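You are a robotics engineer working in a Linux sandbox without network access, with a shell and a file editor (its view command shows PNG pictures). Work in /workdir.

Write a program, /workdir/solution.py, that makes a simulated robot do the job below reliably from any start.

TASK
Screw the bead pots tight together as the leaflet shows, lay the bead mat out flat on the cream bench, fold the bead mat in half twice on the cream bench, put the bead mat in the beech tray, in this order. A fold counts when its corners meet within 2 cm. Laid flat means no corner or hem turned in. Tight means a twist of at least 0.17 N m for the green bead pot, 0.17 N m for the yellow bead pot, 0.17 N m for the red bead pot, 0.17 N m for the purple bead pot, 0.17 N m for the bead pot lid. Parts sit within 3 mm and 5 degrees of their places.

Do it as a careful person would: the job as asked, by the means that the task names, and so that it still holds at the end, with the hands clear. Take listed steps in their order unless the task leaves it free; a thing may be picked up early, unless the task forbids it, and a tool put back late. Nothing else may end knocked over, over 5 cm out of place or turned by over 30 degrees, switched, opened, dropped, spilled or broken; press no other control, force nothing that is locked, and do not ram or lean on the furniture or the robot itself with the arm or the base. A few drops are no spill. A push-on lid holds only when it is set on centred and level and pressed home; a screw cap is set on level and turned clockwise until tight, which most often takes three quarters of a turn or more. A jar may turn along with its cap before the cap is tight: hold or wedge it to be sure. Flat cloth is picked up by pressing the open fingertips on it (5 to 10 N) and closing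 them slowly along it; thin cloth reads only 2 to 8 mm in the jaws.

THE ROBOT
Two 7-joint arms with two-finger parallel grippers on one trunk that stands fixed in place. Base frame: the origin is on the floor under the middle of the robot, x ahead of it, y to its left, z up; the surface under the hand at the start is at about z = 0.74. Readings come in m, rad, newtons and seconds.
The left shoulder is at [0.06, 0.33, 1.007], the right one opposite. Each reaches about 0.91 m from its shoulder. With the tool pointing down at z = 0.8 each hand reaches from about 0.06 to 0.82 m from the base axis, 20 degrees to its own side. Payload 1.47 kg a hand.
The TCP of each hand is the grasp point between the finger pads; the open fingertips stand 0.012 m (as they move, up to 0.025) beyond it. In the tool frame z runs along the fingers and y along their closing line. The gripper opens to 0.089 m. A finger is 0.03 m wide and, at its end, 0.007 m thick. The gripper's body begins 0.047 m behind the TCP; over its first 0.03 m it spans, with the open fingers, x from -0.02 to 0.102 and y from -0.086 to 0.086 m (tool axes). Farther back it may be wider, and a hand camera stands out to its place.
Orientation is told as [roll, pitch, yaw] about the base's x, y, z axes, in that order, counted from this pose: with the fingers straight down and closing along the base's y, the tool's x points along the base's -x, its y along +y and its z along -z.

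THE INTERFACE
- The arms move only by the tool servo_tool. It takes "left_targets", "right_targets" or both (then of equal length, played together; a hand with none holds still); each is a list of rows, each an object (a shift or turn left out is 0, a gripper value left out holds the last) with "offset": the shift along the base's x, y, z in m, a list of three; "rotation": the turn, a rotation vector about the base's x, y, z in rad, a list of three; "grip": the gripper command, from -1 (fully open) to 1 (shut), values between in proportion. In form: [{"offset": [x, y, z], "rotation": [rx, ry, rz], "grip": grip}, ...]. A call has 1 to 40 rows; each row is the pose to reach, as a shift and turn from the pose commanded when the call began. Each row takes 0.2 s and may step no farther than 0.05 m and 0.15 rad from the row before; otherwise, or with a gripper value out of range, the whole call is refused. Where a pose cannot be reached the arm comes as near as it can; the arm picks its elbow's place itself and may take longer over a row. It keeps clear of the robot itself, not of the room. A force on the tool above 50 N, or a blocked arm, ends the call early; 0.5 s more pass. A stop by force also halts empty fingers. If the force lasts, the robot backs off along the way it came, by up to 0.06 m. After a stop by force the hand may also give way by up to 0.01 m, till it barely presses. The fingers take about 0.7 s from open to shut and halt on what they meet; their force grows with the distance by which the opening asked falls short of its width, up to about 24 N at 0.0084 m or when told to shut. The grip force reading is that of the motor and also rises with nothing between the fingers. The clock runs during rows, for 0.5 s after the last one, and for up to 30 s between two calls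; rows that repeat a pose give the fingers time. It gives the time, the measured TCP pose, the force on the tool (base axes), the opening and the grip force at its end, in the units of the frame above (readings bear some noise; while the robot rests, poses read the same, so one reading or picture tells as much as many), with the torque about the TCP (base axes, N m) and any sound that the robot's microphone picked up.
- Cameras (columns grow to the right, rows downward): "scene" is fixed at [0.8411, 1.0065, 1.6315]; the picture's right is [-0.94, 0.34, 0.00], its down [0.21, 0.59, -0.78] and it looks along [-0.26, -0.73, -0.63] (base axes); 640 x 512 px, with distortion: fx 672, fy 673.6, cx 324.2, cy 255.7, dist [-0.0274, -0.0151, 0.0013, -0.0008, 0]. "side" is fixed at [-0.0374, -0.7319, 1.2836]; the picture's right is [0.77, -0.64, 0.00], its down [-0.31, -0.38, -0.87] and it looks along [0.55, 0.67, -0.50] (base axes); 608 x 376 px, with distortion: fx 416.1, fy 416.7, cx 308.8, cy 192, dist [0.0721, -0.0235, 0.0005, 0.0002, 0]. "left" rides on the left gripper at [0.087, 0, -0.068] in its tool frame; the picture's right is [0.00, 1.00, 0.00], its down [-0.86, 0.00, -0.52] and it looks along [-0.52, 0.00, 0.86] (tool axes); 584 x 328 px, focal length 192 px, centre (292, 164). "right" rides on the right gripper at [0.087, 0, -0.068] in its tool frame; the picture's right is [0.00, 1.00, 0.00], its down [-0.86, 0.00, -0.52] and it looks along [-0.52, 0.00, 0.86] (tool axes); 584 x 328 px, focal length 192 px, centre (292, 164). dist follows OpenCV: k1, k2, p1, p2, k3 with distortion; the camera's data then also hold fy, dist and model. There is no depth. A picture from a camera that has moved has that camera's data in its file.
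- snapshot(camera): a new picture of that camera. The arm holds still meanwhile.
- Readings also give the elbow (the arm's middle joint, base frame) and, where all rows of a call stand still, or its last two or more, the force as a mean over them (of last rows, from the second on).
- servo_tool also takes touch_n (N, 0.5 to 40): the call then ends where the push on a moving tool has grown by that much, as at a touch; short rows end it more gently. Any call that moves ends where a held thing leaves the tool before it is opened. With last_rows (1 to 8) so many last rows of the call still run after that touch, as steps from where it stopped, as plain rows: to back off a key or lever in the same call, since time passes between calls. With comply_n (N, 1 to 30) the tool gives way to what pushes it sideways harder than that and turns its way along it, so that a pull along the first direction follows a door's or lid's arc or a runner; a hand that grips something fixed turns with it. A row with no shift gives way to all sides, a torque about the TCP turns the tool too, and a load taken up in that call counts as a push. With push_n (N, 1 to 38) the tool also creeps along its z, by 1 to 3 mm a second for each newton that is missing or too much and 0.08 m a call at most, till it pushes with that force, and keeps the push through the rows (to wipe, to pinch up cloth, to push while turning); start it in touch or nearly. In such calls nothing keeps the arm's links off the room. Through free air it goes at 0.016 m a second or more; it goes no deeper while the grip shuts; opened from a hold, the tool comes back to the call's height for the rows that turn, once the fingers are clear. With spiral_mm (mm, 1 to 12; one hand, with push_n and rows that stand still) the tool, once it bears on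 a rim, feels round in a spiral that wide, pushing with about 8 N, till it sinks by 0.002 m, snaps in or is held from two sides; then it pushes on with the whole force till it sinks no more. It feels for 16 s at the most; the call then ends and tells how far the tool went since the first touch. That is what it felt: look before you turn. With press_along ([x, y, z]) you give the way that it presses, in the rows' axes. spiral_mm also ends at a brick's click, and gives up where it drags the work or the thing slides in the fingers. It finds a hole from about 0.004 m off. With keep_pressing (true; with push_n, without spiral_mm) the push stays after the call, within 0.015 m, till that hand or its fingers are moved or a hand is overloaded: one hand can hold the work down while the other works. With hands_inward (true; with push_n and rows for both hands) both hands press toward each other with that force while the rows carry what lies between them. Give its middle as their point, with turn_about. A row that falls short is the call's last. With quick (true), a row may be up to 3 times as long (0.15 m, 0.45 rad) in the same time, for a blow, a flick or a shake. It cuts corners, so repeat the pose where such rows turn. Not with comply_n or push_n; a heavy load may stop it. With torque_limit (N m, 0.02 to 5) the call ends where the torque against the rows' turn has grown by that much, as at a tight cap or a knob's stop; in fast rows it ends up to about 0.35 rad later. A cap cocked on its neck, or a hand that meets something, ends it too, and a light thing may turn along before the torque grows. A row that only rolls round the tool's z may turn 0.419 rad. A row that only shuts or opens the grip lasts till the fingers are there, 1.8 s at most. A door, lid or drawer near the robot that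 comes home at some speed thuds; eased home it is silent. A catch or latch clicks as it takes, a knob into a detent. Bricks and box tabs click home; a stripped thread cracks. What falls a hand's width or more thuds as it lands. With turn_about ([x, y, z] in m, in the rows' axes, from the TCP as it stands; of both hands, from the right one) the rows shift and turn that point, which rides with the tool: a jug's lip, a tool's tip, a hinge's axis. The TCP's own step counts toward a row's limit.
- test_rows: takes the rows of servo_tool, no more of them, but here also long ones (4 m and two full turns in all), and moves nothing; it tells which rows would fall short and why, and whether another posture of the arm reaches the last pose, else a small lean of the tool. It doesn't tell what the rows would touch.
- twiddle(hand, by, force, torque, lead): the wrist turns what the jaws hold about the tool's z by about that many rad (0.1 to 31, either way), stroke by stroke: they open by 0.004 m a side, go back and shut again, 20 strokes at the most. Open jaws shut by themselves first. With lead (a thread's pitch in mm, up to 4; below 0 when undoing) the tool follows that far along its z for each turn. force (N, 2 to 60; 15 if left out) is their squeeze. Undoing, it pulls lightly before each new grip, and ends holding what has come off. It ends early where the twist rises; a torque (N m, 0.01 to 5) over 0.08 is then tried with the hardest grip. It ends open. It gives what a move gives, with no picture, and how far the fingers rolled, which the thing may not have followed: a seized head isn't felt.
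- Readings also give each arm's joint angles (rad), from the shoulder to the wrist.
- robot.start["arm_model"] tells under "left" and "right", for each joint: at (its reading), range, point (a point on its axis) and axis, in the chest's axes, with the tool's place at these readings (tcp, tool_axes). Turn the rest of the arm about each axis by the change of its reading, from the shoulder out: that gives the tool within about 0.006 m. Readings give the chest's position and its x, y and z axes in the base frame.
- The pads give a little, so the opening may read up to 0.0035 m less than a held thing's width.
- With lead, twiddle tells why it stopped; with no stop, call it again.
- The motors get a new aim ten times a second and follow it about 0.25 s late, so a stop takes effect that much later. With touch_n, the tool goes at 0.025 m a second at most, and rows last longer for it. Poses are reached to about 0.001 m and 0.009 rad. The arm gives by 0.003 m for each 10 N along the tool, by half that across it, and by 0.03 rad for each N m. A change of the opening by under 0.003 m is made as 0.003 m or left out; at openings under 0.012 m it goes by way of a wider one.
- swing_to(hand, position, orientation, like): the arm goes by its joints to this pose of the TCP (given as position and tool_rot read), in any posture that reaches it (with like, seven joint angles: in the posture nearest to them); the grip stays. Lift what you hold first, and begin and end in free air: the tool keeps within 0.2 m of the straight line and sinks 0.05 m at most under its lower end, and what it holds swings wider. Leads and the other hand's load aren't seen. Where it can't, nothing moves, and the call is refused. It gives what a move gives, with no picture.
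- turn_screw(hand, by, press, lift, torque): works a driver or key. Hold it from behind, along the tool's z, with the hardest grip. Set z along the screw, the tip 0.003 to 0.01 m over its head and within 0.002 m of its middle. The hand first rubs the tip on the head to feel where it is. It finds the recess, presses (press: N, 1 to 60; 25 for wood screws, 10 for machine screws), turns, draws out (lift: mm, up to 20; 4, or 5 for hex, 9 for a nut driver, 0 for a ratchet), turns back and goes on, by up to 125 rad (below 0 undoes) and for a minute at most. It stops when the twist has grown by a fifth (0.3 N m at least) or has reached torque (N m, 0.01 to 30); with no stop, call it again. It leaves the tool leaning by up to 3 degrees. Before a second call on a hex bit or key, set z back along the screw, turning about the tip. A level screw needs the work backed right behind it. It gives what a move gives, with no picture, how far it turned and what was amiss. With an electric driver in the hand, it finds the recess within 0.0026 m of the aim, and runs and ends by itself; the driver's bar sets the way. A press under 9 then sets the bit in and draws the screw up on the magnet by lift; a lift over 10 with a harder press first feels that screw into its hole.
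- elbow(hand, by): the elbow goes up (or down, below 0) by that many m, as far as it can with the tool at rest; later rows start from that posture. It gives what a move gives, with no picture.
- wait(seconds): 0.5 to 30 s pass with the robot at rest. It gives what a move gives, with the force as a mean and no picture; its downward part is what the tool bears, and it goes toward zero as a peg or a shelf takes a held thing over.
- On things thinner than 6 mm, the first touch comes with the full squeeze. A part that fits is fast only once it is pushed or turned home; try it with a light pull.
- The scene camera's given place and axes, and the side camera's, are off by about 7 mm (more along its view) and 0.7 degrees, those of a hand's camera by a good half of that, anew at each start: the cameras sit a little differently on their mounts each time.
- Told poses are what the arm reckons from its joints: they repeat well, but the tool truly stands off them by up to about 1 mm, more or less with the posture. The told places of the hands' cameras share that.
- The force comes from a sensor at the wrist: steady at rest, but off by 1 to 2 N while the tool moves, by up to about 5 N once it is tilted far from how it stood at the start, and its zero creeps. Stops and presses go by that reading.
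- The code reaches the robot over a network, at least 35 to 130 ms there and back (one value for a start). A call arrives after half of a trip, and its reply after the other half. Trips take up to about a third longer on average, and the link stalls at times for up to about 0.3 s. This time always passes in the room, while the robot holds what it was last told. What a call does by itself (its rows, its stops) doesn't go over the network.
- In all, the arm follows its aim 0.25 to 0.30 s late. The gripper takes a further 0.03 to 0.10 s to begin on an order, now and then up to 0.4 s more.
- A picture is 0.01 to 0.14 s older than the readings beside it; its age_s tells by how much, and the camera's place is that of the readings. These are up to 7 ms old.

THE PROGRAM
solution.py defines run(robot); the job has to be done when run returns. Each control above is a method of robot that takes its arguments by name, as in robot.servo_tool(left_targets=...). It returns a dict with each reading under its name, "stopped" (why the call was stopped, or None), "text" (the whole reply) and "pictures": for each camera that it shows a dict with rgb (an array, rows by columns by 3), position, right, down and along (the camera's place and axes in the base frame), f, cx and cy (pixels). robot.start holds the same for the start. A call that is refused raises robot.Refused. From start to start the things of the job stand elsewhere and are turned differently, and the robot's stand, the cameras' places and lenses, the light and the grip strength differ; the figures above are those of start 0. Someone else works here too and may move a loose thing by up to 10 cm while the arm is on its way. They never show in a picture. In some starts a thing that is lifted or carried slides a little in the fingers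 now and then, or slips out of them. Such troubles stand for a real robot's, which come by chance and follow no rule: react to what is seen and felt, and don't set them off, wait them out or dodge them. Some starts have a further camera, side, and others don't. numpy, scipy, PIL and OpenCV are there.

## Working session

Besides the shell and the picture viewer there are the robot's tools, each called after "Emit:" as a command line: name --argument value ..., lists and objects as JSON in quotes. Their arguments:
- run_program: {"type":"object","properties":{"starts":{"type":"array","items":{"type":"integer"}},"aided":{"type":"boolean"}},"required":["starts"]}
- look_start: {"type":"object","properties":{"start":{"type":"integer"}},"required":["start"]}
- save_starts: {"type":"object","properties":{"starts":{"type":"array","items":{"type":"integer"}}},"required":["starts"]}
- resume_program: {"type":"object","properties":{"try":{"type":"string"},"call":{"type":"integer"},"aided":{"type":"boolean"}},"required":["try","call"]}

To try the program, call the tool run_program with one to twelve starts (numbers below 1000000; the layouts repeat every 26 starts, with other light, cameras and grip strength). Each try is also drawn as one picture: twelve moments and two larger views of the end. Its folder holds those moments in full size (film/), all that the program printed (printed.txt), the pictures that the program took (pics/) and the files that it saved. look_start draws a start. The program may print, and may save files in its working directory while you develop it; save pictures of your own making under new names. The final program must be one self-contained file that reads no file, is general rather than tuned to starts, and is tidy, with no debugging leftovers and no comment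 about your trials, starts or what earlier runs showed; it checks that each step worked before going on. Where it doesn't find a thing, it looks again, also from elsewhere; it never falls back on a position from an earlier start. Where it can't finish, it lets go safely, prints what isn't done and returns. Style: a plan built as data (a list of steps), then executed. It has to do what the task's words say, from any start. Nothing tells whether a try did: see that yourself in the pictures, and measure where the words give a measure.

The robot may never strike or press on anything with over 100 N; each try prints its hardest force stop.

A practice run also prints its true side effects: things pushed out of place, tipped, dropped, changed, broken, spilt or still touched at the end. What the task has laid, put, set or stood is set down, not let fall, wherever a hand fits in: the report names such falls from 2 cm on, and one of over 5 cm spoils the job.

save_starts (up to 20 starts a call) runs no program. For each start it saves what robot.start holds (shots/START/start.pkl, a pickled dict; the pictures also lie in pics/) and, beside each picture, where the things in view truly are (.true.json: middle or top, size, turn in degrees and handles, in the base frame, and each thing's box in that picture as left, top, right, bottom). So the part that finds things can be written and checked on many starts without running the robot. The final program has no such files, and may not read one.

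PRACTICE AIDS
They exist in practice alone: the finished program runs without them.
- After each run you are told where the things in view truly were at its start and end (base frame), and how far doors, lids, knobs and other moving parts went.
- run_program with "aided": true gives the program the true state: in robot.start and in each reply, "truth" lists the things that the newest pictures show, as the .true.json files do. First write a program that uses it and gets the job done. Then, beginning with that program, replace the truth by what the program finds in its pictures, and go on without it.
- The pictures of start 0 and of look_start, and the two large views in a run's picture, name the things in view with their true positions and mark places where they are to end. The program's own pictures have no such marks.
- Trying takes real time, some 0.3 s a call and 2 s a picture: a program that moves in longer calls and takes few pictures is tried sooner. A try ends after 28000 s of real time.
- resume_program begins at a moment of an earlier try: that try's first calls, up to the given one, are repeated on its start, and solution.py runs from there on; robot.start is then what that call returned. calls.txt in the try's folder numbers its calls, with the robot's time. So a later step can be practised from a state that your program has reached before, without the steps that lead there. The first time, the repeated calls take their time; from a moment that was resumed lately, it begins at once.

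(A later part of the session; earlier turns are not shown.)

```bash
cd /workdir/dev; cat src/80_mat.py
```

```text
# ---------------------------------------------------------------- laying the mat flat

TIP_DEPTH = 0.026
LAYING_MOVES, PATIENCE = 60, 1200


def square_to(way):
    return np.array([-way[1], way[0]])


def tip_pinch(xy, inward):
    return Pinch(xy + TIP_DEPTH * inward, square_to(inward), 0.044)


def hem_pinch(tip, partner):
    """A pinch by a corner that closes along the hem which leads to another corner."""
    arm, other = tip.arms_toward(partner)
    along = unit(partner - tip.xy)
    inward = square_to(along) * np.sign(square_to(along) @ other)
    along = arm if abs(arm @ inward) < 0.2 else along
    return Pinch(tip.xy + 0.046 * along + 0.018 * inward, -along, 0.04, one_sided=True)


def loose_tip(worker, shape):
    """The tip of a heap that is most likely a corner of the mat and that the left hand can get at."""
    scene = worker.scene

    def merit(tip):
        inside = tip.xy + TIP_DEPTH * tip.inward
        cramped = max(0.06 - scene.gap(np.array([*above(inside, 0.02), 0.0])), 0, scene.bench.outside(inside) + 0.02)
        trails = tip.angle < 2.0 and tip.inward @ worker.trailing < -0.6
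        return (dist(tip.xy, shape.centre) - 0.04 * max(tip.angle - 1.6, 0) + 0.12 * trails - 3 * cramped
                + 3 * min(spare_reach("left", above(inside, 0.03)), 0))

    return max(shape.tips(widest=math.pi), key=merit)


def trail_out(worker, tip):
    """Hangs the mat by a tip and trails it out to the left; returns the tip at its far end."""
    arms, scene = worker.arms, worker.scene
    end = np.array([scene.bench.low[0] + 0.14, min(scene.bench.high[1] - 0.07, mat_line(scene) + 0.36, 0.64)])
    worker.rest("right")
    pinch(worker, {"left": tip_pinch(tip.xy, tip.inward)})
    hang_by_one(worker, "left", end - 0.52 * ALONG_Y, MAT_DIAGONAL + 0.005, -math.pi / 2 - heading(tip.inward))
    lay_down(worker, "left", end, ALONG_Y, 0.52)
    shape = outline_of_mat(worker, look_down(worker, {"right": end - 0.36 * ALONG_Y}))
    if not shape.found:
        raise Setback("the bead mat's far end is not to be seen")
    return max(shape.tips(widest=math.pi), key=lambda far: dist(far.xy, arms.at("left")[:2]))


def hang_diagonal(worker, shape):
    """Finds a diagonal by trailing the mat, draws it taut and lays it down, so that the other corners trail."""
    tip = trail_out(worker, loose_tip(worker, shape))
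    diagonal = worker.arms.at("left")[:2] - tip.xy
    if diagonal[1] < 0.2:
        raise Setback("the bead mat stays bunched up")
    pinch(worker, {"right": tip_pinch(tip.xy, unit(tip.inward + unit(diagonal)))})
    hang_by_two(worker, 0.1, 0.26, slack=0.012)
    draw_taut(worker, MAT_DIAGONAL - 2 * TIP_DEPTH - 0.008, 2.0)
    draw_along(worker, ((-0.05, 0.26), (-0.05, 0.16), (0.1, 0.06), (0.225, DRAG_HEIGHT)))
    spread_out(worker, SIDES)


def hem_flaw(hem):
    """How unlike a long hem that lies straight the line between two tips is."""
    left, right = hem
    bends = [math.acos(min(tip.arms_toward(other.xy)[0] @ unit(other.xy - tip.xy), 1)) for tip, other in (hem, hem[::-1])]
    return (sum(bends) + 0.7 * sum(abs(tip.angle - math.pi / 2) for tip in hem)
            + 15 * abs(dist(left.xy, right.xy) - MAT_LONG + 0.005))


def crossing(hem, other):
    """Where two hems cross, well away from their ends; or None."""
    a, b, c, d = (tip.xy for tip in (*hem, *other))
    shares = np.linalg.lstsq(np.array([b - a, c - d]).T, c - a, rcond=None)[0]
    return a + shares[0] * (b - a) if np.abs(shares - 0.5).max() < 0.42 else None


def hem_shows(view, hem, notch):
    """How clearly a hem shows, near a notch in the outline, as a dark line on the layer under it."""
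    way, cell = unit(hem[0].xy - hem[1].xy), 0.0006
    along, across = np.meshgrid(np.arange(-0.1, 0.1, cell), np.arange(-0.016, 0.016, cell), indexing="ij")
    points = above(notch + along[..., None] * way + across[..., None] * square_to(way), 0.003)
    on_mat = ndimage.minimum_filter(view.sample(mat_share(view) * view.clear, points) > 0.6, 15)
    lines = on_mat * ndimage.gaussian_filter(view.sample(view.light, points), (2, 1.6), order=(0, 2))
    best = np.zeros(lines.shape[1])
    for row in lines[::5]:
        best = ndimage.maximum_filter1d(best, 3) + row
    note("shows", round(best.max(), 3), hem[0].xy.round(2), hem[1].xy.round(2))  # dev
    return best.max()


def graspable(scene, hem):
    """Whether two corners lie so that each hand can get at one."""
    left, right = (tip.xy for tip in hem)
    return (dist(left, right) > 0.26 and unit(left - right)[1] > 0.4
            and all(scene.bench.outside(tip.xy + TIP_DEPTH * tip.inward) < -0.008 and scene.tray.outside(tip.xy) > 0.015
                    and spare_reach(side, above(tip.xy, 0.03)) > -0.08 for side, tip in zip(SIDES, hem)))


def free_hem(worker, shape):
    """Two corners, the left one first, with a long hem between them that nothing lies on; or None."""
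    def flaw(hem):
        return hem_flaw(hem) + 0.8 * (worker.trailing @ (hem[0].xy + hem[1].xy - 2 * shape.centre) < 0)

    hems = sorted(itertools.combinations(sorted(shape.tips(), key=lambda tip: -tip.xy[1]), 2), key=flaw)
    note("hems", [(round(float(flaw(hem)), 2), (hem[0].xy * 100).round().tolist(), (hem[1].xy * 100).round().tolist()) for hem in hems[:2]])  # dev
    if not hems or flaw(hems[0]) > 2.0:
        return None
    best = hems[0]
    for rival in hems[1:]:
        notch = crossing(best, rival)
        if notch is not None and hem_flaw(rival) < 2.6 and 0.4 < shape.share < 0.7:
            view = look_down(worker, {"left" if notch[1] > 0 else "right": notch}, 0.085)[0]
            show_notch(view, notch)  # dev
            best = max((best, rival), key=lambda hem: hem_shows(view, hem, notch))
            break
    return best if graspable(worker.scene, best) else None


def lay_by_hem(worker, shape, hem, overturn=False):
    """Hangs the mat by a long hem and lays it out with that hem leading, if need be on its other face."""
    left, right = hem
    near = square_to(left.xy - right.xy) @ (shape.centre - right.xy) < 0 and not overturn
    pinch(worker, {"left": hem_pinch(left, right.xy), "right": hem_pinch(right, left.xy)})
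    hang_by_two(worker, 0.32 if near else 0.1, 0.28, slack=0.012)
    draw_taut(worker, MAT_LONG - 0.06, 1.2)
    if near:
        draw_along(worker, ((0.32, 0.27), (0.2, 0.2), (0.07, DRAG_HEIGHT + 0.012), (0.045, DRAG_HEIGHT)))
        spread_out(worker, SIDES)
    elif overturn:
        draw_along(worker, ((-0.07, 0.27), (-0.07, 0.19), (0.17, 0.07), (0.25, 0.055)))
        release(worker, SIDES)
    else:
        draw_along(worker, ((-0.03, 0.27), (-0.03, 0.17), (0.17, DRAG_HEIGHT + 0.012), (0.275, DRAG_HEIGHT)))
        spread_out(worker, SIDES)


def scrape(worker, shape, hem):
    """Draws the mat by its sound hem over the bench's edge, which opens a flap under it or turns that one up."""
    left, right = hem
    lay_by_hem(worker, shape, hem, overturn=square_to(left.xy - right.xy) @ (shape.centre - right.xy) < 0)


def sound_hem(worker, shape):
    """The long hem that lies opposite the worst corner, if the hands can take it; or None."""
    worst = np.argmax(shape.lacks + np.roll(shape.lacks, 1) + shape.diagonal_lacks + 0.02 * shape.blunt)
    ends = shape.corners[[0, 1] if worst > 1 else [3, 2]]
    hem = tuple(min(shape.tips(widest=math.pi), key=lambda tip: dist(tip.xy, corner)) for corner in ends)
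    return hem if hem_flaw(hem) < 1.8 and graspable(worker.scene, hem) else None


def smooth(worker, shape):
    """Strokes the two corners of the side or diagonal that lacks most apart."""
    lack, first, apart_by = max([(lack, first, 1) for first, lack in enumerate(shape.lacks)]
                                + [(lack - 0.015, first, 2) for first, lack in enumerate(shape.diagonal_lacks)])
    ends = sorted(shape.corners[[first, (first + apart_by) % 4]], key=heading, reverse=True)
    strokes, length = {}, np.clip(lack / 2 + 0.015, 0.03, 0.05)
    for side, corner, other in zip(SIDES, ends, ends[::-1]):
        outward = unit(corner - shape.centre)
        strokes[side] = corner - 0.024 * outward, length * unit(unit(corner - other) + 0.25 * outward)
    stroke(worker, strokes)


def fetch(worker, shape):
    """Lifts the mat off the tray, pinched well away from the rim, and lays it on the bench."""
    grid = shape.grid
    xy, _ = grid.best(np.minimum(ndimage.distance_transform_edt(shape.mask) * grid.cell, 0.025) - ~shape.mask
                      + np.minimum(np.abs(worker.scene.tray.outside(grid.points)), 0.06)
                      - 0.01 * np.linalg.norm(grid.points - shape.centre, axis=-1))
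    worker.rest("left")
    pinch(worker, {"right": Pinch(xy, ALONG_Y)})
    hang_by_one(worker, "right", xy, 0.3, 0.0)
    abandon_mat(worker)


def since(moves, *marks):
    """The moves that were made after the last one of some kinds."""
    return list(itertools.takewhile(lambda move: move not in marks, reversed(moves)))


def next_move(worker, shape, before, moves):
    """What to do next to a mat that has had some moves, with the arguments for it; None once it lies flat."""
    bench, tray, lack = worker.scene.bench, worker.scene.tray, shape.lacks.max()
    note("flat?", round(shape.share, 3), (shape.lacks * 1000).round(), round(shape.dents * 1000), shape.blunt * 1)  # dev
    if tray.outside(shape.centre) < 0.03:
        return fetch, ()
    strokes = len(since(moves, fetch, hang_diagonal, lay_by_hem, scrape))
    placed = (bench.outside(shape.rim).max() < 0.01 and tray.outside(shape.rim).min() > 0
              and shape.rim[:, 0].max() < bench.low[0] + 0.34)
    hems = since(moves, hang_diagonal, scrape).count(lay_by_hem)
    tucked = shape.blunt.any() and (lack > 0.0155 or shape.dents > 0.014)
    if placed and not tucked:
        if shape.share > 0.955 and lack < 0.013 + 0.001 * strokes and shape.dents < 0.011 + 0.001 * strokes:
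            return None
        spread = shape.share > (0.72 if strokes or moves[-2:] == [lay_by_hem] * 2 else 0.86)
        helps = not strokes or shape.shortfall < before.shortfall - 0.008 or (strokes < 2 and lack < 0.02)
        if spread and helps and strokes < 5:
            return smooth, ()
    if placed and shape.share > (0.78 if hems > 1 else 0.86) and scrape not in moves[-2:] and (hem := sound_hem(worker, shape)):
        return scrape, (hem,)
    strip = shape.share > 0.47 and shape.box.size[0] * shape.box.size[1] < 0.6 * MAT_LONG * MAT_SHORT
    hopeful = (strip or shape.share > 0.65 or moves[-1:] in ([hang_diagonal], [scrape])
               or (moves and shape.share > before.share + 0.06))
    if hopeful and hems < 4 and (hem := free_hem(worker, shape)):
        return lay_by_hem, (hem,)
    return hang_diagonal, ()


def lay_flat(worker):
    """Hangs the mat by a diagonal, then by its long hems, and smooths it, till all of it lies open."""
    moves, shape = [], None
    for _ in range(LAYING_MOVES):
        before, shape = shape, see_mat(worker)
        choice = next_move(worker, shape, before, moves)
        if choice is None:
            return
        if worker.arms.now["time_s"] > PATIENCE:
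            break
        move, arguments = choice
        moves.append(move)
        note("ACT", move.__name__.split("_")[-1])  # dev
        try:
            move(worker, shape, *arguments)
        except Setback:
            note("setback", sys.exc_info()[1])  # dev
            abandon_mat(worker)
    raise Trouble("the bead mat would not lie flat")


# ---------------------------------------------------------------- folding the mat and putting it away

OVERHANG, FROM_HEM = 0.027, 0.048
EDGE_OVERHANG, FROM_CORNERS = 0.033, 0.07
SHORT_OF_MIDDLE = 0.002
FINGER_THICKNESS = 0.007
PACKET = MAT_LONG / 2, MAT_SHORT / 2


def see_tray(worker):
    """Looks at the tray from above, from more places if it is not where it was."""
    scene, views = worker.scene, []
    for aside in (0.0, 0.12, -0.12):
        views += look_down(worker, {"right": scene.tray.centre + aside * ALONG_Y})
        if tray := find_tray(views, scene.bench, scene.tray):
            note("tray", tray.centre, round(tray.yaw, 3), DEV["truth"].get("beech tray", {}).get("centre"), DEV["truth"].get("beech tray", {}).get("yaw"))  # dev
            scene.tray = tray
            return tray
    raise Trouble("the tray is nowhere to be seen")


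def left_rim(tray):
    """The middle of the tray's left rim, and the way that leads out of the tray over it."""
    out, depth = max(((toward(tray.yaw + turn * math.pi / 2), tray.size[turn % 2]) for turn in range(4)),
                     key=lambda option: option[0][1])
    return tray.centre + out * depth / 2, out


def strip_place(scene):
    """Where the middle of the first fold is to lie, and the way along it from the tray."""
    rim, out = left_rim(scene.tray)
    along = unit(out + ALONG_Y)
    slide = np.clip(scene.bench.low[0] + 0.17 - (rim + 0.14 * along)[0], -0.05, 0.05)
    overhang = OVERHANG + 0.055 * max(out @ square_to(along), 0)
    middle = rim - slide * square_to(out) + (MAT_LONG / 2 - overhang) * along
    return middle - (MAT_SHORT / 4 - 0.01) * square_to(along), along


def check_fold(worker, shape, size, slack):
    """Layers that miss each other make the outline longer or wider than the packet, or dent it; slack is for those three."""
    over = shape.box.size - size
    note("folded?", (over * 1000).round(1), round((dist(*shape.corners[[0, 3]]) - MAT_SHORT / 2) * 1000), round(shape.share, 3), round(shape.dents * 1000, 1), layers(), "GAP", gaps())  # dev
    if over.min() < -0.022 or (np.append(over, shape.dents) > worker.leniency * np.array(slack)).any():
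        raise Setback("the corners of the fold do not meet")


def lopsided(worker, side):
    """How much more of the mat lies beyond a hand that pinches its middle line than before it."""
    arms, view = worker.arms, worker.look(side)
    inward = unit(arms.at(other_side(side)) - arms.at(side))[:2]
    depths, spans = np.meshgrid(np.arange(0.01, 0.06, 0.01), np.arange(0.06, 0.16, 0.001), indexing="ij")
    beyond, before = (view.sample(mat_share(view), above(arms.at(side)[:2] + depths[..., None] * inward + sign * spans[..., None]
                                                         * square_to(inward) * OUTWARD[side], 0.002)) > 0.5 for sign in (1, -1))
    return 0.001 * np.median(beyond.sum(1) - before.sum(1))


def take_by_middle(worker, short):
    """Pinches the flat mat so far short of both ends of its middle line; returns how lopsided it lies in each hand."""
    near_left, near_right, far_right, far_left = see_mat(worker).corners
    name_layers(far_left, near_left, near_right, far_right)  # dev
    ends = (near_left + far_left) / 2, (near_right + far_right) / 2
    along = unit(ends[0] - ends[1])
    pinch(worker, {side: Pinch(end - 0.02 * OUTWARD[side] * along + by * square_to(along), square_to(along))
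                   for side, end, by in zip(SIDES, ends, short)})
    misses = np.array([lopsided(worker, side) - 0.002 for side in SIDES])
    note("lopsided", misses * 1000 + 2, true_flanks(worker), short * 1000)  # dev
    return misses


def fold_lengthwise(worker):
    """Lifts the mat by its middle line, so that the halves hang together, and lays it with one end on the tray's rim."""
    DEV["turn"] = 0.0  # dev
    see_tray(worker)
    short = np.full(2, SHORT_OF_MIDDLE)
    for slack in (0.0085, 0.0095, 0.0105, 0.0125, 0.015):
        misses = take_by_middle(worker, short)
        if np.abs(misses).max() < slack:
            return lay_strip(worker)
        short -= np.clip(0.25 * misses, -0.006, 0.006)
        spread_out(worker, SIDES)
        lay_flat(worker)
    raise Setback("the bead mat was not taken by its middle")


def lay_strip(worker):
    """Lowers the doubled mat beside the bench and draws it over the edge to its place."""
    scene = worker.scene
    end, along = strip_place(scene)
    way, angle = -square_to(along), heading(along)
    start = end - way * (end[0] - scene.bench.low[0] + 0.045) / way[0]
    middle, first_angle, _ = hands_line(worker.arms)
    swing(worker, [(*middle, first_angle, 0.18), (*start, math.pi / 2, 0.19), (*start, math.pi / 2, 0.1)], settle=1)
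    swing(worker, [(*(start + 0.1 * way), angle, DRAG_HEIGHT + 0.012), (*end, angle, DRAG_HEIGHT)],
          step=0.022, settle=1, right_higher=TRAY_HEIGHT + 0.003)
    note("drawn", layers(True), on_rim(worker))  # dev
    slip_off(worker, way, 0.02)
    scene.mat_at, worker.trailing = end - 0.05 * way, unit(ALONG_Y - ALONG_X)


def slanting(side, tip, height, way, tilt, width=0.0):
    """A hand with its lower fingertip at a place and its fingers slanting down along a way, or against it if tilt < 0."""
    sign = 1 if way[1] < 0.5 else -1
    pose = Pose(np.zeros(3), heading(way) - math.pi / 2 + OUTWARD[side] * math.pi * (sign < 0), width=width, roll=sign * tilt)
    _, across, along = pose.axes.T
    return replace(pose, at=above(tip, height) - tip_length(width) * along + width / 2 * across * np.sign(across[2]))


def drawn_off(pose):
    """Where a slanting hand stands once it has left the edge that it held."""
    return pose.over(pose.at[:2] - 0.036 * unit(pose.axes[:2, 2]), pose.height + 0.028)


def slanted(side, tip, height, way, tilt):
    """A shut hand that slants as much as its reach allows, up to a tilt."""
    poses = [slanting(side, tip, height, way, less) for less in np.linspace(tilt, math.copysign(0.15, tilt), 14)]
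    return next((pose for pose in poses if reaches(side, pose, drawn_off(pose))), poses[-1])


def feel_floor(arms, side, pose):
    """Lowers a hand from just over a pose till it touches and lifts it free; returns its height over the pose."""
    free = arms.read(side, "ft_force")[2]
    arms.go(side, pose.raised(-0.005), step=0.0015, touch_n=3)
    pressed = max(arms.read(side, "ft_force")[2] - free, 0)
    note("floor", arms.pose(side).height - pose.height, pressed)  # dev
    arms.rows(side, [{"offset": [0, 0, 0.0003 + 0.0003 * pressed]}] * 2)
    return arms.pose(side).height - pose.height


def scoop(worker, side, way, tilt, stations, on_floor):
    """Runs the lower fingertip under an edge and shuts the jaws; stations are (its place, its height, the opening)."""
    arms = worker.arms

    def poses(tilt):
        return [slanting(side, xy, height + FINGER_THICKNESS * math.sin(tilt), way, tilt, width)
                for xy, height, width in stations]

    while tilt > 0.75 and not reaches(side, poses(tilt)[0], margin=0.055):
        tilt -= 0.05
    for tilt in tilt - np.array([0.0, 0.08, 0.16, 0.24]):
        start, *onward = poses(tilt)
        worker.travel(side, start.raised(0.085 - stations[0][1]), settle=0)
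        if not (arms.go(side, start.raised(0.025), step=0.02)
                or arms.go(side, start.raised(0.005 if on_floor else -0.004), step=0.005, settle=1)):
            break
        arms.go(side, arms.pose(side).over(arms.at(side), 0.11), step=0.02)
    else:
        raise Miss("a hand cannot get at the edge of the bead mat")
    higher = feel_floor(arms, side, start) if on_floor else 0.0
    closeup(worker, side)  # dev
    arms.persist({side: [pose.raised(higher) for pose in onward]}, step=0.008, settle=3, upright=False)
    worker.pinches[side] = Pinch(stations[-1][0], way)
    note("scooped", side, round(higher, 4), arms.opening(side), arms.read(side, "ft_force"), layers(True), on_rim(worker))  # dev
    if not pinching(worker, side):
        draw_off(worker, side, 0.03)
        raise Miss("the edge of the bead mat could not be taken")
    return tilt


def draw_off(worker, side, width):
    """Opens a slanting hand a little and draws it off the mat."""
    arms = worker.arms
    pose = arms.pose(side)
    back = drawn_off(pose)
    arms.go(side, pose.raised(0.003, width=width / 2), pose.raised(0.005, width=width), settle=1)
    arms.go(side, back, back.raised(0.05, roll=pose.roll * 0.6), leaned(side, back.raised(0.1, roll=0.0)), step=0.02)
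    worker.pinches.clear()


def take_from_rim(worker, side, strip):
    """Takes both layers of the end that juts over the tray's rim; returns the fingertips' place and tilt."""
    rim, out = left_rim(worker.scene.tray)
    along = toward(strip.box.yaw)
    views = look_down(worker, {"right": strip.corners[1] + 0.05 * ALONG_X}, 0.16)
    raised = Shape(views, Grid.around(rim, 0.16, 0.002), TRAY_HEIGHT + 0.002)
    if not raised.found:
        raise Miss("the bead mat no longer lies on the tray's rim")
    near, far = (raised.rim[np.argmax(raised.rim @ (sign * square_to(along) - along))] for sign in (1, -1))
    edge = near + FROM_HEM * unit(far - near)
    depth = min((rim - edge) @ out / (along @ out) - 0.0105, 0.022)
    note("end", "depth", depth, on_rim(worker))  # dev
    if depth < -0.002:
        raise Setback("the bead mat does not jut over the tray's rim")
    tip = edge + depth * along
    worker.rest(other_side(side))
    stations = [(edge - 0.015 * along, TRAY_FLOOR, 0.052), *((tip, TRAY_FLOOR + rise, width) for rise, width in (
        (0.0, 0.052), (0.006, 0.04), (0.012, 0.027), (0.015, 0.014), (0.016, 0.0)))]
    return tip, scoop(worker, side, along, 0.98, stations, on_floor=True)


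def fold_across(worker):
    """Turns the end that lies on the tray's rim over like a page, onto the other end."""
    strip = see_mat(worker)
    check_fold(worker, strip, (MAT_LONG, MAT_SHORT / 2), (0.028, 0.02, 0.018))
    along, (near, _, _, far) = toward(strip.box.yaw), strip.corners
    goal = near + FROM_HEM * unit(far - near)
    side = "right" if reaches("right", slanted("right", goal - 0.02 * along, 0.02, along, -0.8)) else "left"
    tip, tilt = take_from_rim(worker, side, strip)
    goal = goal - (MAT_LONG - dist(tip, goal) - 0.002) * along
    last = slanted(side, goal, 0.02, along, -0.85).roll
    turn = [slanting(side, tip + (goal - tip) * (1 - math.cos(math.pi * share)) / 2,
                     0.03 - 0.009 * share + 0.115 * math.sin(math.pi * share), along,
                     tilt - (tilt + last) * share) for share in np.linspace(0.1, 1, 10)]
    move_mat(worker, {side: [worker.arms.pose(side).raised(0.012), *turn]}, step=0.02, settle=1, upright=False)
    note("turned", last, layers(True))  # dev
    draw_off(worker, side, 0.016)
    note("off", layers(True), tops())  # dev
    worker.rest("right")
    corner = near + 0.02 * unit(far - near)
    iron(worker, "left", corner - 0.085 * along, corner)
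    worker.scene.mat_at = goal - 0.07 * along


def iron(worker, side, start, end):
    """Brushes along just over the packet with shut fingertips, which lays a curled hem down, and presses that flat."""
    arms = worker.arms
    pose = touch_poses(worker, {side: (start, unit(end - start))}, 0.0)[side].raised(0.008)
    touch_down(worker, {side: pose})
    arms.go(side, leaned(side, pose.over(end)), step=0.012)
    arms.rows(side, [{}] * 8, push_n=8)
    arms.go(side, arms.pose(side).raised(0.01), arms.pose(side).raised(0.07), step=0.02)
    note("ironed", layers(True))  # dev


def see_bench_edge(worker):
    """The x of the bench's near edge, as the right hand sees it from where it is."""
    view, rough = worker.look("right"), worker.scene.bench.low[0]
    xs = rough + np.arange(-0.02, 0.02, 0.0005)
    points = above(np.stack(np.meshgrid(xs, view.origin[1] + np.arange(-0.2, 0.2, 0.005)), -1), 0.0)
    bare = ((view.sample(view.clear, points) > 0.99) & (view.sample(mat_share(view), points) < 0.3)).all(1)
    if bare.sum() < 10:
        return rough
    edge = xs[ndimage.gaussian_filter1d(np.median(view.sample(view.light, points[bare]), axis=0), 3, order=1).argmax()]
    note("bench edge", edge, rough, bare.sum())  # dev
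    return edge if abs(edge - rough) < 0.013 else rough


def slide_to_edge(worker):
    """Slides the packet under two fingertips till its loose hems jut over the bench's edge; returns that edge's x."""
    arms, scene = worker.arms, worker.scene
    packet = see_mat(worker)
    check_fold(worker, packet, PACKET, (0.012, 0.016, 0.011))
    middle, along, bench_edge = packet.box.centre, toward(packet.box.yaw), see_bench_edge(worker)
    end = np.array([bench_edge - EDGE_OVERHANG + packet.box.size[1] / 2, max(middle[1], -0.1)])
    turn = wrap(math.pi / 2 - packet.box.yaw)
    worker.rest("left")
    touch_down(worker, {"right": touch_poses(worker, {"right": (middle, along)}, 0.07)["right"].raised(0.003)})
    shares = np.linspace(0, 1, 3 + int(dist(middle, end) / 0.012))
    arms.rows("right", [{}] * 5 + [{"offset": [*(share * (end - middle)), 0.0], "rotation": [0, 0, share * turn]}
                                   for share in (*shares, 1, 1)], push_n=5)
    arms.go("right", arms.pose("right").raised(0.01), arms.pose("right").raised(0.07), step=0.02)
    DEV["turn"] = DEV.get("turn", 0) + turn  # dev
    note("slid", layers(True), tops())  # dev
    scene.mat_at = end
    return bench_edge


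def take_from_edge(worker, bench_edge):
    """Takes all layers of the packet where they jut over the bench's edge; returns how deep they lie in the jaws."""
    open_end, closed_end = see_mat(worker).corners[:2]
    edge = open_end + FROM_CORNERS * unit(closed_end - open_end)
    depth = min(bench_edge - edge[0] - 0.006, 0.028)
    note("end", "depth", depth, bench_edge, DEV["truth"].get("cream bench", {}).get("centre"), edge, layer_corners())  # dev
    if depth < 0.012:
        raise Miss("the bead mat does not jut over the bench's edge")
    worker.rest("left")
    stations = [(edge - 0.012 * ALONG_X, -0.026, 0.085),
                *((edge + depth * min(1.5 - 1.1 * share, 1) * ALONG_X, -0.026 * share ** 1.4, 0.085 * share)
                  for share in np.linspace(1, 0, 8))]
    tilt = DEV.get("tilt", min(0.58 + 3.2 * (bench_edge - 0.237), 0.95))
    return depth, scoop(worker, "right", ALONG_X, tilt, stations, on_floor=False)


def put_in_tray(worker):
    """Hangs the packet by its loose hems and lays it in the tray, trailing."""
    bench_edge = slide_to_edge(worker)
    tray = see_tray(worker)
    _, out = left_rim(tray)
    depth, tilt = take_from_edge(worker, bench_edge)
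    tip = worker.pinches["right"].xy
    middle = tray.centre + square_to(out) * (np.clip(tray.centre[0] - 0.52, 0, 0.02) + FROM_CORNERS - MAT_LONG / 4)
    stations = [(tip, 0.03, ALONG_X, tilt), (tip + 0.02 * ALONG_X, 0.1, ALONG_X, 0.6), (tip + 0.05 * ALONG_X, 0.16, ALONG_X, 0.45),
                (middle - 0.04 * out, 0.16, -out, 0.45), (middle - 0.075 * out, 0.125, -out, 0.5),
                (middle - 0.035 * out, 0.095, -out, 0.7), (middle + 0.02 * out, 0.042, -out, 0.84),
                (middle + (MAT_SHORT / 4 - depth + 0.005) * out, 0.029, -out, 0.84)]
    DEV["turn"] = DEV.get("turn", 0) + heading(-out)  # dev
    move_mat(worker, {"right": [slanting("right", *station) for station in stations[:3]]}, 0.02, upright=False)  # dev
    note("hung", layers(True), tops()); closeup(worker, "right"); stations = stations[3:]  # dev
    move_mat(worker, {"right": [slanting("right", *station) for station in stations]}, 0.02, 1, upright=False)
    note("laid", worker.arms.read("right", "ft_force"), layers(True))  # dev
    draw_off(worker, "right", 0.02)
    worker.scene.mat_at = tray.centre
    shape = see_mat(worker, TRAY_FLOOR + 0.004)
    note("in tray", tray.outside(shape.rim).max())  # dev
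    check_fold(worker, shape, PACKET, (0.008, 0.011, 0.008))
    if tray.outside(shape.rim).max() > 0:
        raise Setback("the bead mat hangs over the tray's rim")
```

```bash
cd /workdir/dev; cat src/90_plan.py; cat src/20_view.py; ls /workdir/runs 2>/dev/null | tail -5; ls /workdir | tail -20; cat ex.sh fl.sh
```

```text
# ---------------------------------------------------------------- the plan

@dataclass(frozen=True)
class Step:
    """What is done, by which action, and the action to go back to after a setback."""
    words: str
    action: object
    arguments: tuple = ()
    back_to: object = None


PLAN = [
    Step("find the things on the bench", survey),
    Step(f"stand the {BLUE.name} in the open", stand_base),
    *(Step(f"screw on the {part.name}", screw_on, (part,)) for part in TOWER[1:]),
    Step("tighten the tower and stand it aside", tighten),
    Step("lay the bead mat out flat", lay_flat),
    Step("fold the bead mat once", fold_lengthwise, back_to=lay_flat),
    Step("fold the bead mat again", fold_across, back_to=lay_flat),
    Step("put the bead mat in the tray", put_in_tray, back_to=lay_flat),
]
SETBACKS = 8


def carry_out(worker, undone):
    """Works off a list of steps, which is kept up to date."""
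    setbacks, missed = 0, False
    while undone:
        step = undone[0]
        note("STEP", step.words)  # dev
        try:
            step.action(worker, *step.arguments)
            del undone[0]
            missed = False
        except Setback as setback:
            setbacks += 1
            note("SETBACK", setback)  # dev
            if step.back_to is None or setbacks > SETBACKS:
                raise
            abandon_mat(worker)
            if isinstance(setback, Miss) and not missed:
                print(f"Trying again: {setback}.")
                missed = True
            else:
                print(f"Laying the bead mat out again: {setback}.")
                worker.leniency += 0.08
                undone[:] = PLAN[[earlier.action for earlier in PLAN].index(step.back_to):]


def stand_clear(worker):
    """Sets down whatever the hands still hold and lifts them clear."""
    arms = worker.arms
    for side in SIDES:
        if holds(worker, side):
            arms.go(side, arms.pose(side).over(arms.at(side), worker.hang[side] - 0.01), step=0.005, touch_n=3)
            let_go(worker, side)
    abandon_mat(worker)


def run(robot):
    worker, undone = Worker(robot), list(PLAN)
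    try:
        carry_out(worker, undone)
        print("The job is done.")
    except (Trouble, robot.Refused) as trouble:
        note("TROUBLE", trouble)  # dev
        print(f"Stopped: {trouble}. Not done: " + "; ".join(step.words for step in undone) + ".")
        with contextlib.suppress(Trouble, robot.Refused):
            stand_clear(worker)
# ---------------------------------------------------------------- pictures

class Grid:
    """Square cells on the bench plane; rows run along x, columns along y."""

    def __init__(self, low, high, cell):
        self.low, self.cell = np.asarray(low, float), cell
        self.xs, self.ys = (np.arange(a, b, cell) for a, b in zip(low, high))
        self.points = np.stack(np.meshgrid(self.xs, self.ys, indexing="ij"), -1)

    @classmethod
    def around(cls, xy, reach, cell):
        return cls(np.asarray(xy)[:2] - reach, np.asarray(xy)[:2] + reach, cell)

    def place(self, index):
        return self.low + np.asarray(index) * self.cell

    def best(self, values):
        index = np.unravel_index(np.argmax(values), values.shape)
        return self.place(index), float(values[index])

    def value(self, values, xy):
        index = np.moveaxis((np.asarray(xy) - self.low) / self.cell, -1, 0)
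        return ndimage.map_coordinates(values.astype(np.float32), index, order=1)

    def ring_mean(self, values, inner, outer):
        span = np.arange(-round(outer / self.cell), round(outer / self.cell) + 1) * self.cell
        radius = np.hypot(*np.meshgrid(span, span))
        kernel = ((radius >= inner) & (radius <= outer)).astype(np.float32)
        return cv2.filter2D(values.astype(np.float32), -1, kernel / kernel.sum())


class Camera:
    """A hand's camera: its lens, and what is learnt of how it sits on its mount and shows the bench."""

    def __init__(self, picture):
        self.focal = np.array([picture["f"], picture.get("fy", picture["f"])], float)
        self.centre = np.array([picture["cx"], picture["cy"]], float)
        self.lens = picture.get("dist")
        self.mount = np.zeros(6)
        self.bench_chroma = None

    def pixels(self, local, mount):
        """Where points, given in the camera's told axes, show in its picture."""
        seen = (local - mount[:3]) @ Rotation.from_rotvec(mount[3:]).as_matrix()
        flat = seen[..., :2] / np.maximum(seen[..., 2:], 1e-3)
        if self.lens is not None:
            k1, k2, p1, p2, k3 = self.lens
            flat = np.clip(flat, -2.0, 2.0)
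            square = (flat ** 2).sum(-1, keepdims=True)
            flat = (flat * (1 + square * (k1 + square * (k2 + square * k3)))
                    + 2 * flat * (flat @ (p2, p1))[..., None] + square * (p2, p1))
        return self.centre + self.focal * flat


class View:
    """A picture, with its colours told against those of the bench."""

    def __init__(self, picture, camera):
        self.camera = camera
        self.origin = np.array(picture["position"], float)
        self.frame = np.array([picture[axis] for axis in ("right", "down", "along")], float)
        self.rgb = np.asarray(picture["rgb"], np.float32)
        red, green, blue = np.moveaxis(np.log(self.rgb + 8), -1, 0)
        self.light = (red + green + blue) / 3
        self.chroma = (red - green) / math.sqrt(2) + 1j * (red + green - 2 * blue) / math.sqrt(6)
        self.take_out_bench()
        self.clear = self.not_fingers()

    def take_out_bench(self):
        if self.camera.bench_chroma is None:
            patch = above(Grid.around(self.origin[:2] + (0.17, 0.0), (0.13, 0.35), 0.005).points, 0.0)
            bright = self.sample(self.light, patch, np.nan)
            bright = bright > np.nanpercentile(bright, 45)
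            self.camera.bench_chroma = complex(*(np.median(self.sample(part, patch)[bright])
                                                 for part in (self.chroma.real, self.chroma.imag)))
        self.chroma -= self.camera.bench_chroma
        bench = (np.abs(self.chroma) < 0.06) & (self.light > np.percentile(self.light, 30))
        self.light -= np.median(self.light[bench]) if bench.sum() > 500 else np.percentile(self.light, 90)

    def not_fingers(self):
        chroma = self.smooth_chroma(1.5)
        dark = (self.light < -1.15) & ((chroma * toward_hue(MAT_HUE)).real < 0.33) & (np.abs(chroma) < 0.45)
        labels = ndimage.label(cv2.morphologyEx(dark.astype(np.uint8), cv2.MORPH_OPEN, np.ones((5, 5), np.uint8)))[0]
        fingers = np.isin(labels, labels[-45:]) & (labels > 0)
        return 1.0 - cv2.dilate(fingers.astype(np.uint8), np.ones((5, 5), np.uint8)).astype(np.float32)

    def smooth_chroma(self, blur):
        real, imaginary = (cv2.GaussianBlur(part, (0, 0), blur) for part in (self.chroma.real, self.chroma.imag))
        return real + 1j * imaginary

    def hide(self, corners):
        """Leaves out what a solid with these corners covers."""
        points = np.concatenate([np.linspace(a, b, 12) for a in corners for b in corners])
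        points = points[(points - self.origin) @ self.frame[2] > 0.02]
        if len(points) > 2:
            cv2.fillConvexPoly(self.clear, cv2.convexHull(self.pixels(points).round().astype(np.int32)), 0.0)

    def pixels(self, points):
        return self.camera.pixels((points - self.origin) @ self.frame.T, self.camera.mount)

    @staticmethod
    def at_pixels(image, pixels, outside=0.0):
        table = pixels.reshape(-1, pixels.shape[-2], 2).astype(np.float32)
        values = cv2.remap(np.ascontiguousarray(image, np.float32), np.clip(table, -9, 9999), None,
                           cv2.INTER_LINEAR, borderValue=outside)
        return values.reshape(pixels.shape[:-1])

    def sample(self, image, points, outside=0.0):
        return self.at_pixels(image, self.pixels(points), outside)

    def tint(self, hue, strength):
        """Each pixel's share, 0 to 1, of a colour."""
        turned = self.chroma * toward_hue(hue)
        return np.clip((turned.real - 1.5 * np.maximum(np.abs(turned.imag) - 0.03, 0)) / strength, 0, 1)

    def dots(self):
        """Light specks such as beads show; edges and creases do not count."""
        green = cv2.GaussianBlur(self.rgb[..., 1], (0, 0), 0.6)
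        slant = np.eye(7, dtype=np.uint8)
        lines = np.ones((1, 7), np.uint8), np.ones((7, 1), np.uint8), slant, slant[::-1].copy()
        smooth = np.max([cv2.morphologyEx(green, cv2.MORPH_OPEN, line) for line in lines], axis=0)
        return (green - smooth) / np.percentile(green, 85)

    def whiteness(self):
        """How much bluer and how much lighter than the bench the pale pixels are, and which they are."""
        pale = (np.abs(self.chroma) < 0.33) * self.clear
        bluer = (self.chroma * toward_hue(LID.hue)).real
        return bluer / LID.strength, (self.light + 0.8 * bluer) / 0.4, pale

    def bare_bench(self):
        chroma = self.smooth_chroma(1.0)
        lines = np.abs(cv2.GaussianBlur(self.light, (0, 0), 0.8) - cv2.GaussianBlur(self.light, (0, 0), 2.0))
        return ((np.abs(chroma) < 0.14) & ((chroma * toward_hue(LID.hue)).real < 0.075)
                & (cv2.GaussianBlur(lines, (0, 0), 1.5) < 0.03)).astype(np.float32)


def toward_hue(hue):
    return np.complex64(np.exp(-1j * math.radians(hue)))


094_start75
094_start76
094_start77
095_start74
096_start11
dev
pics
runs
shots
solution.py
start0
view
#!/bin/bash
# ex.sh 'python statement': a resumed experiment
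cd /workdir/dev; printf 'def MAIN(robot):\n    w = resumed(robot)\n    %s\n' "$1" > x/e5.py; python3 build.py x/lib.py x/bed.py x/f.py x/g.py x/h.py x/e5.py
#!/bin/bash
# fl.sh RUN regex: the chosen notes of every start, tersely
for d in $(ls -d /workdir/runs/$1_start* | sort -V); do echo "== ${d##*start}"; grep -hE "$2" $d/log.txt | grep -v " travel " | sed -E 's/^\[([0-9]+) [0-9]+s\] /\1 /; s/\[\[[-0-9]+,[-0-9]+,[-0-9]+\],\[[-0-9]+,[-0-9]+,[-0-9]+\]\]//; s/, /,/g; s/ +/ /g; s/\.0\b//g' | cut -c1-${3:-110}; done
```

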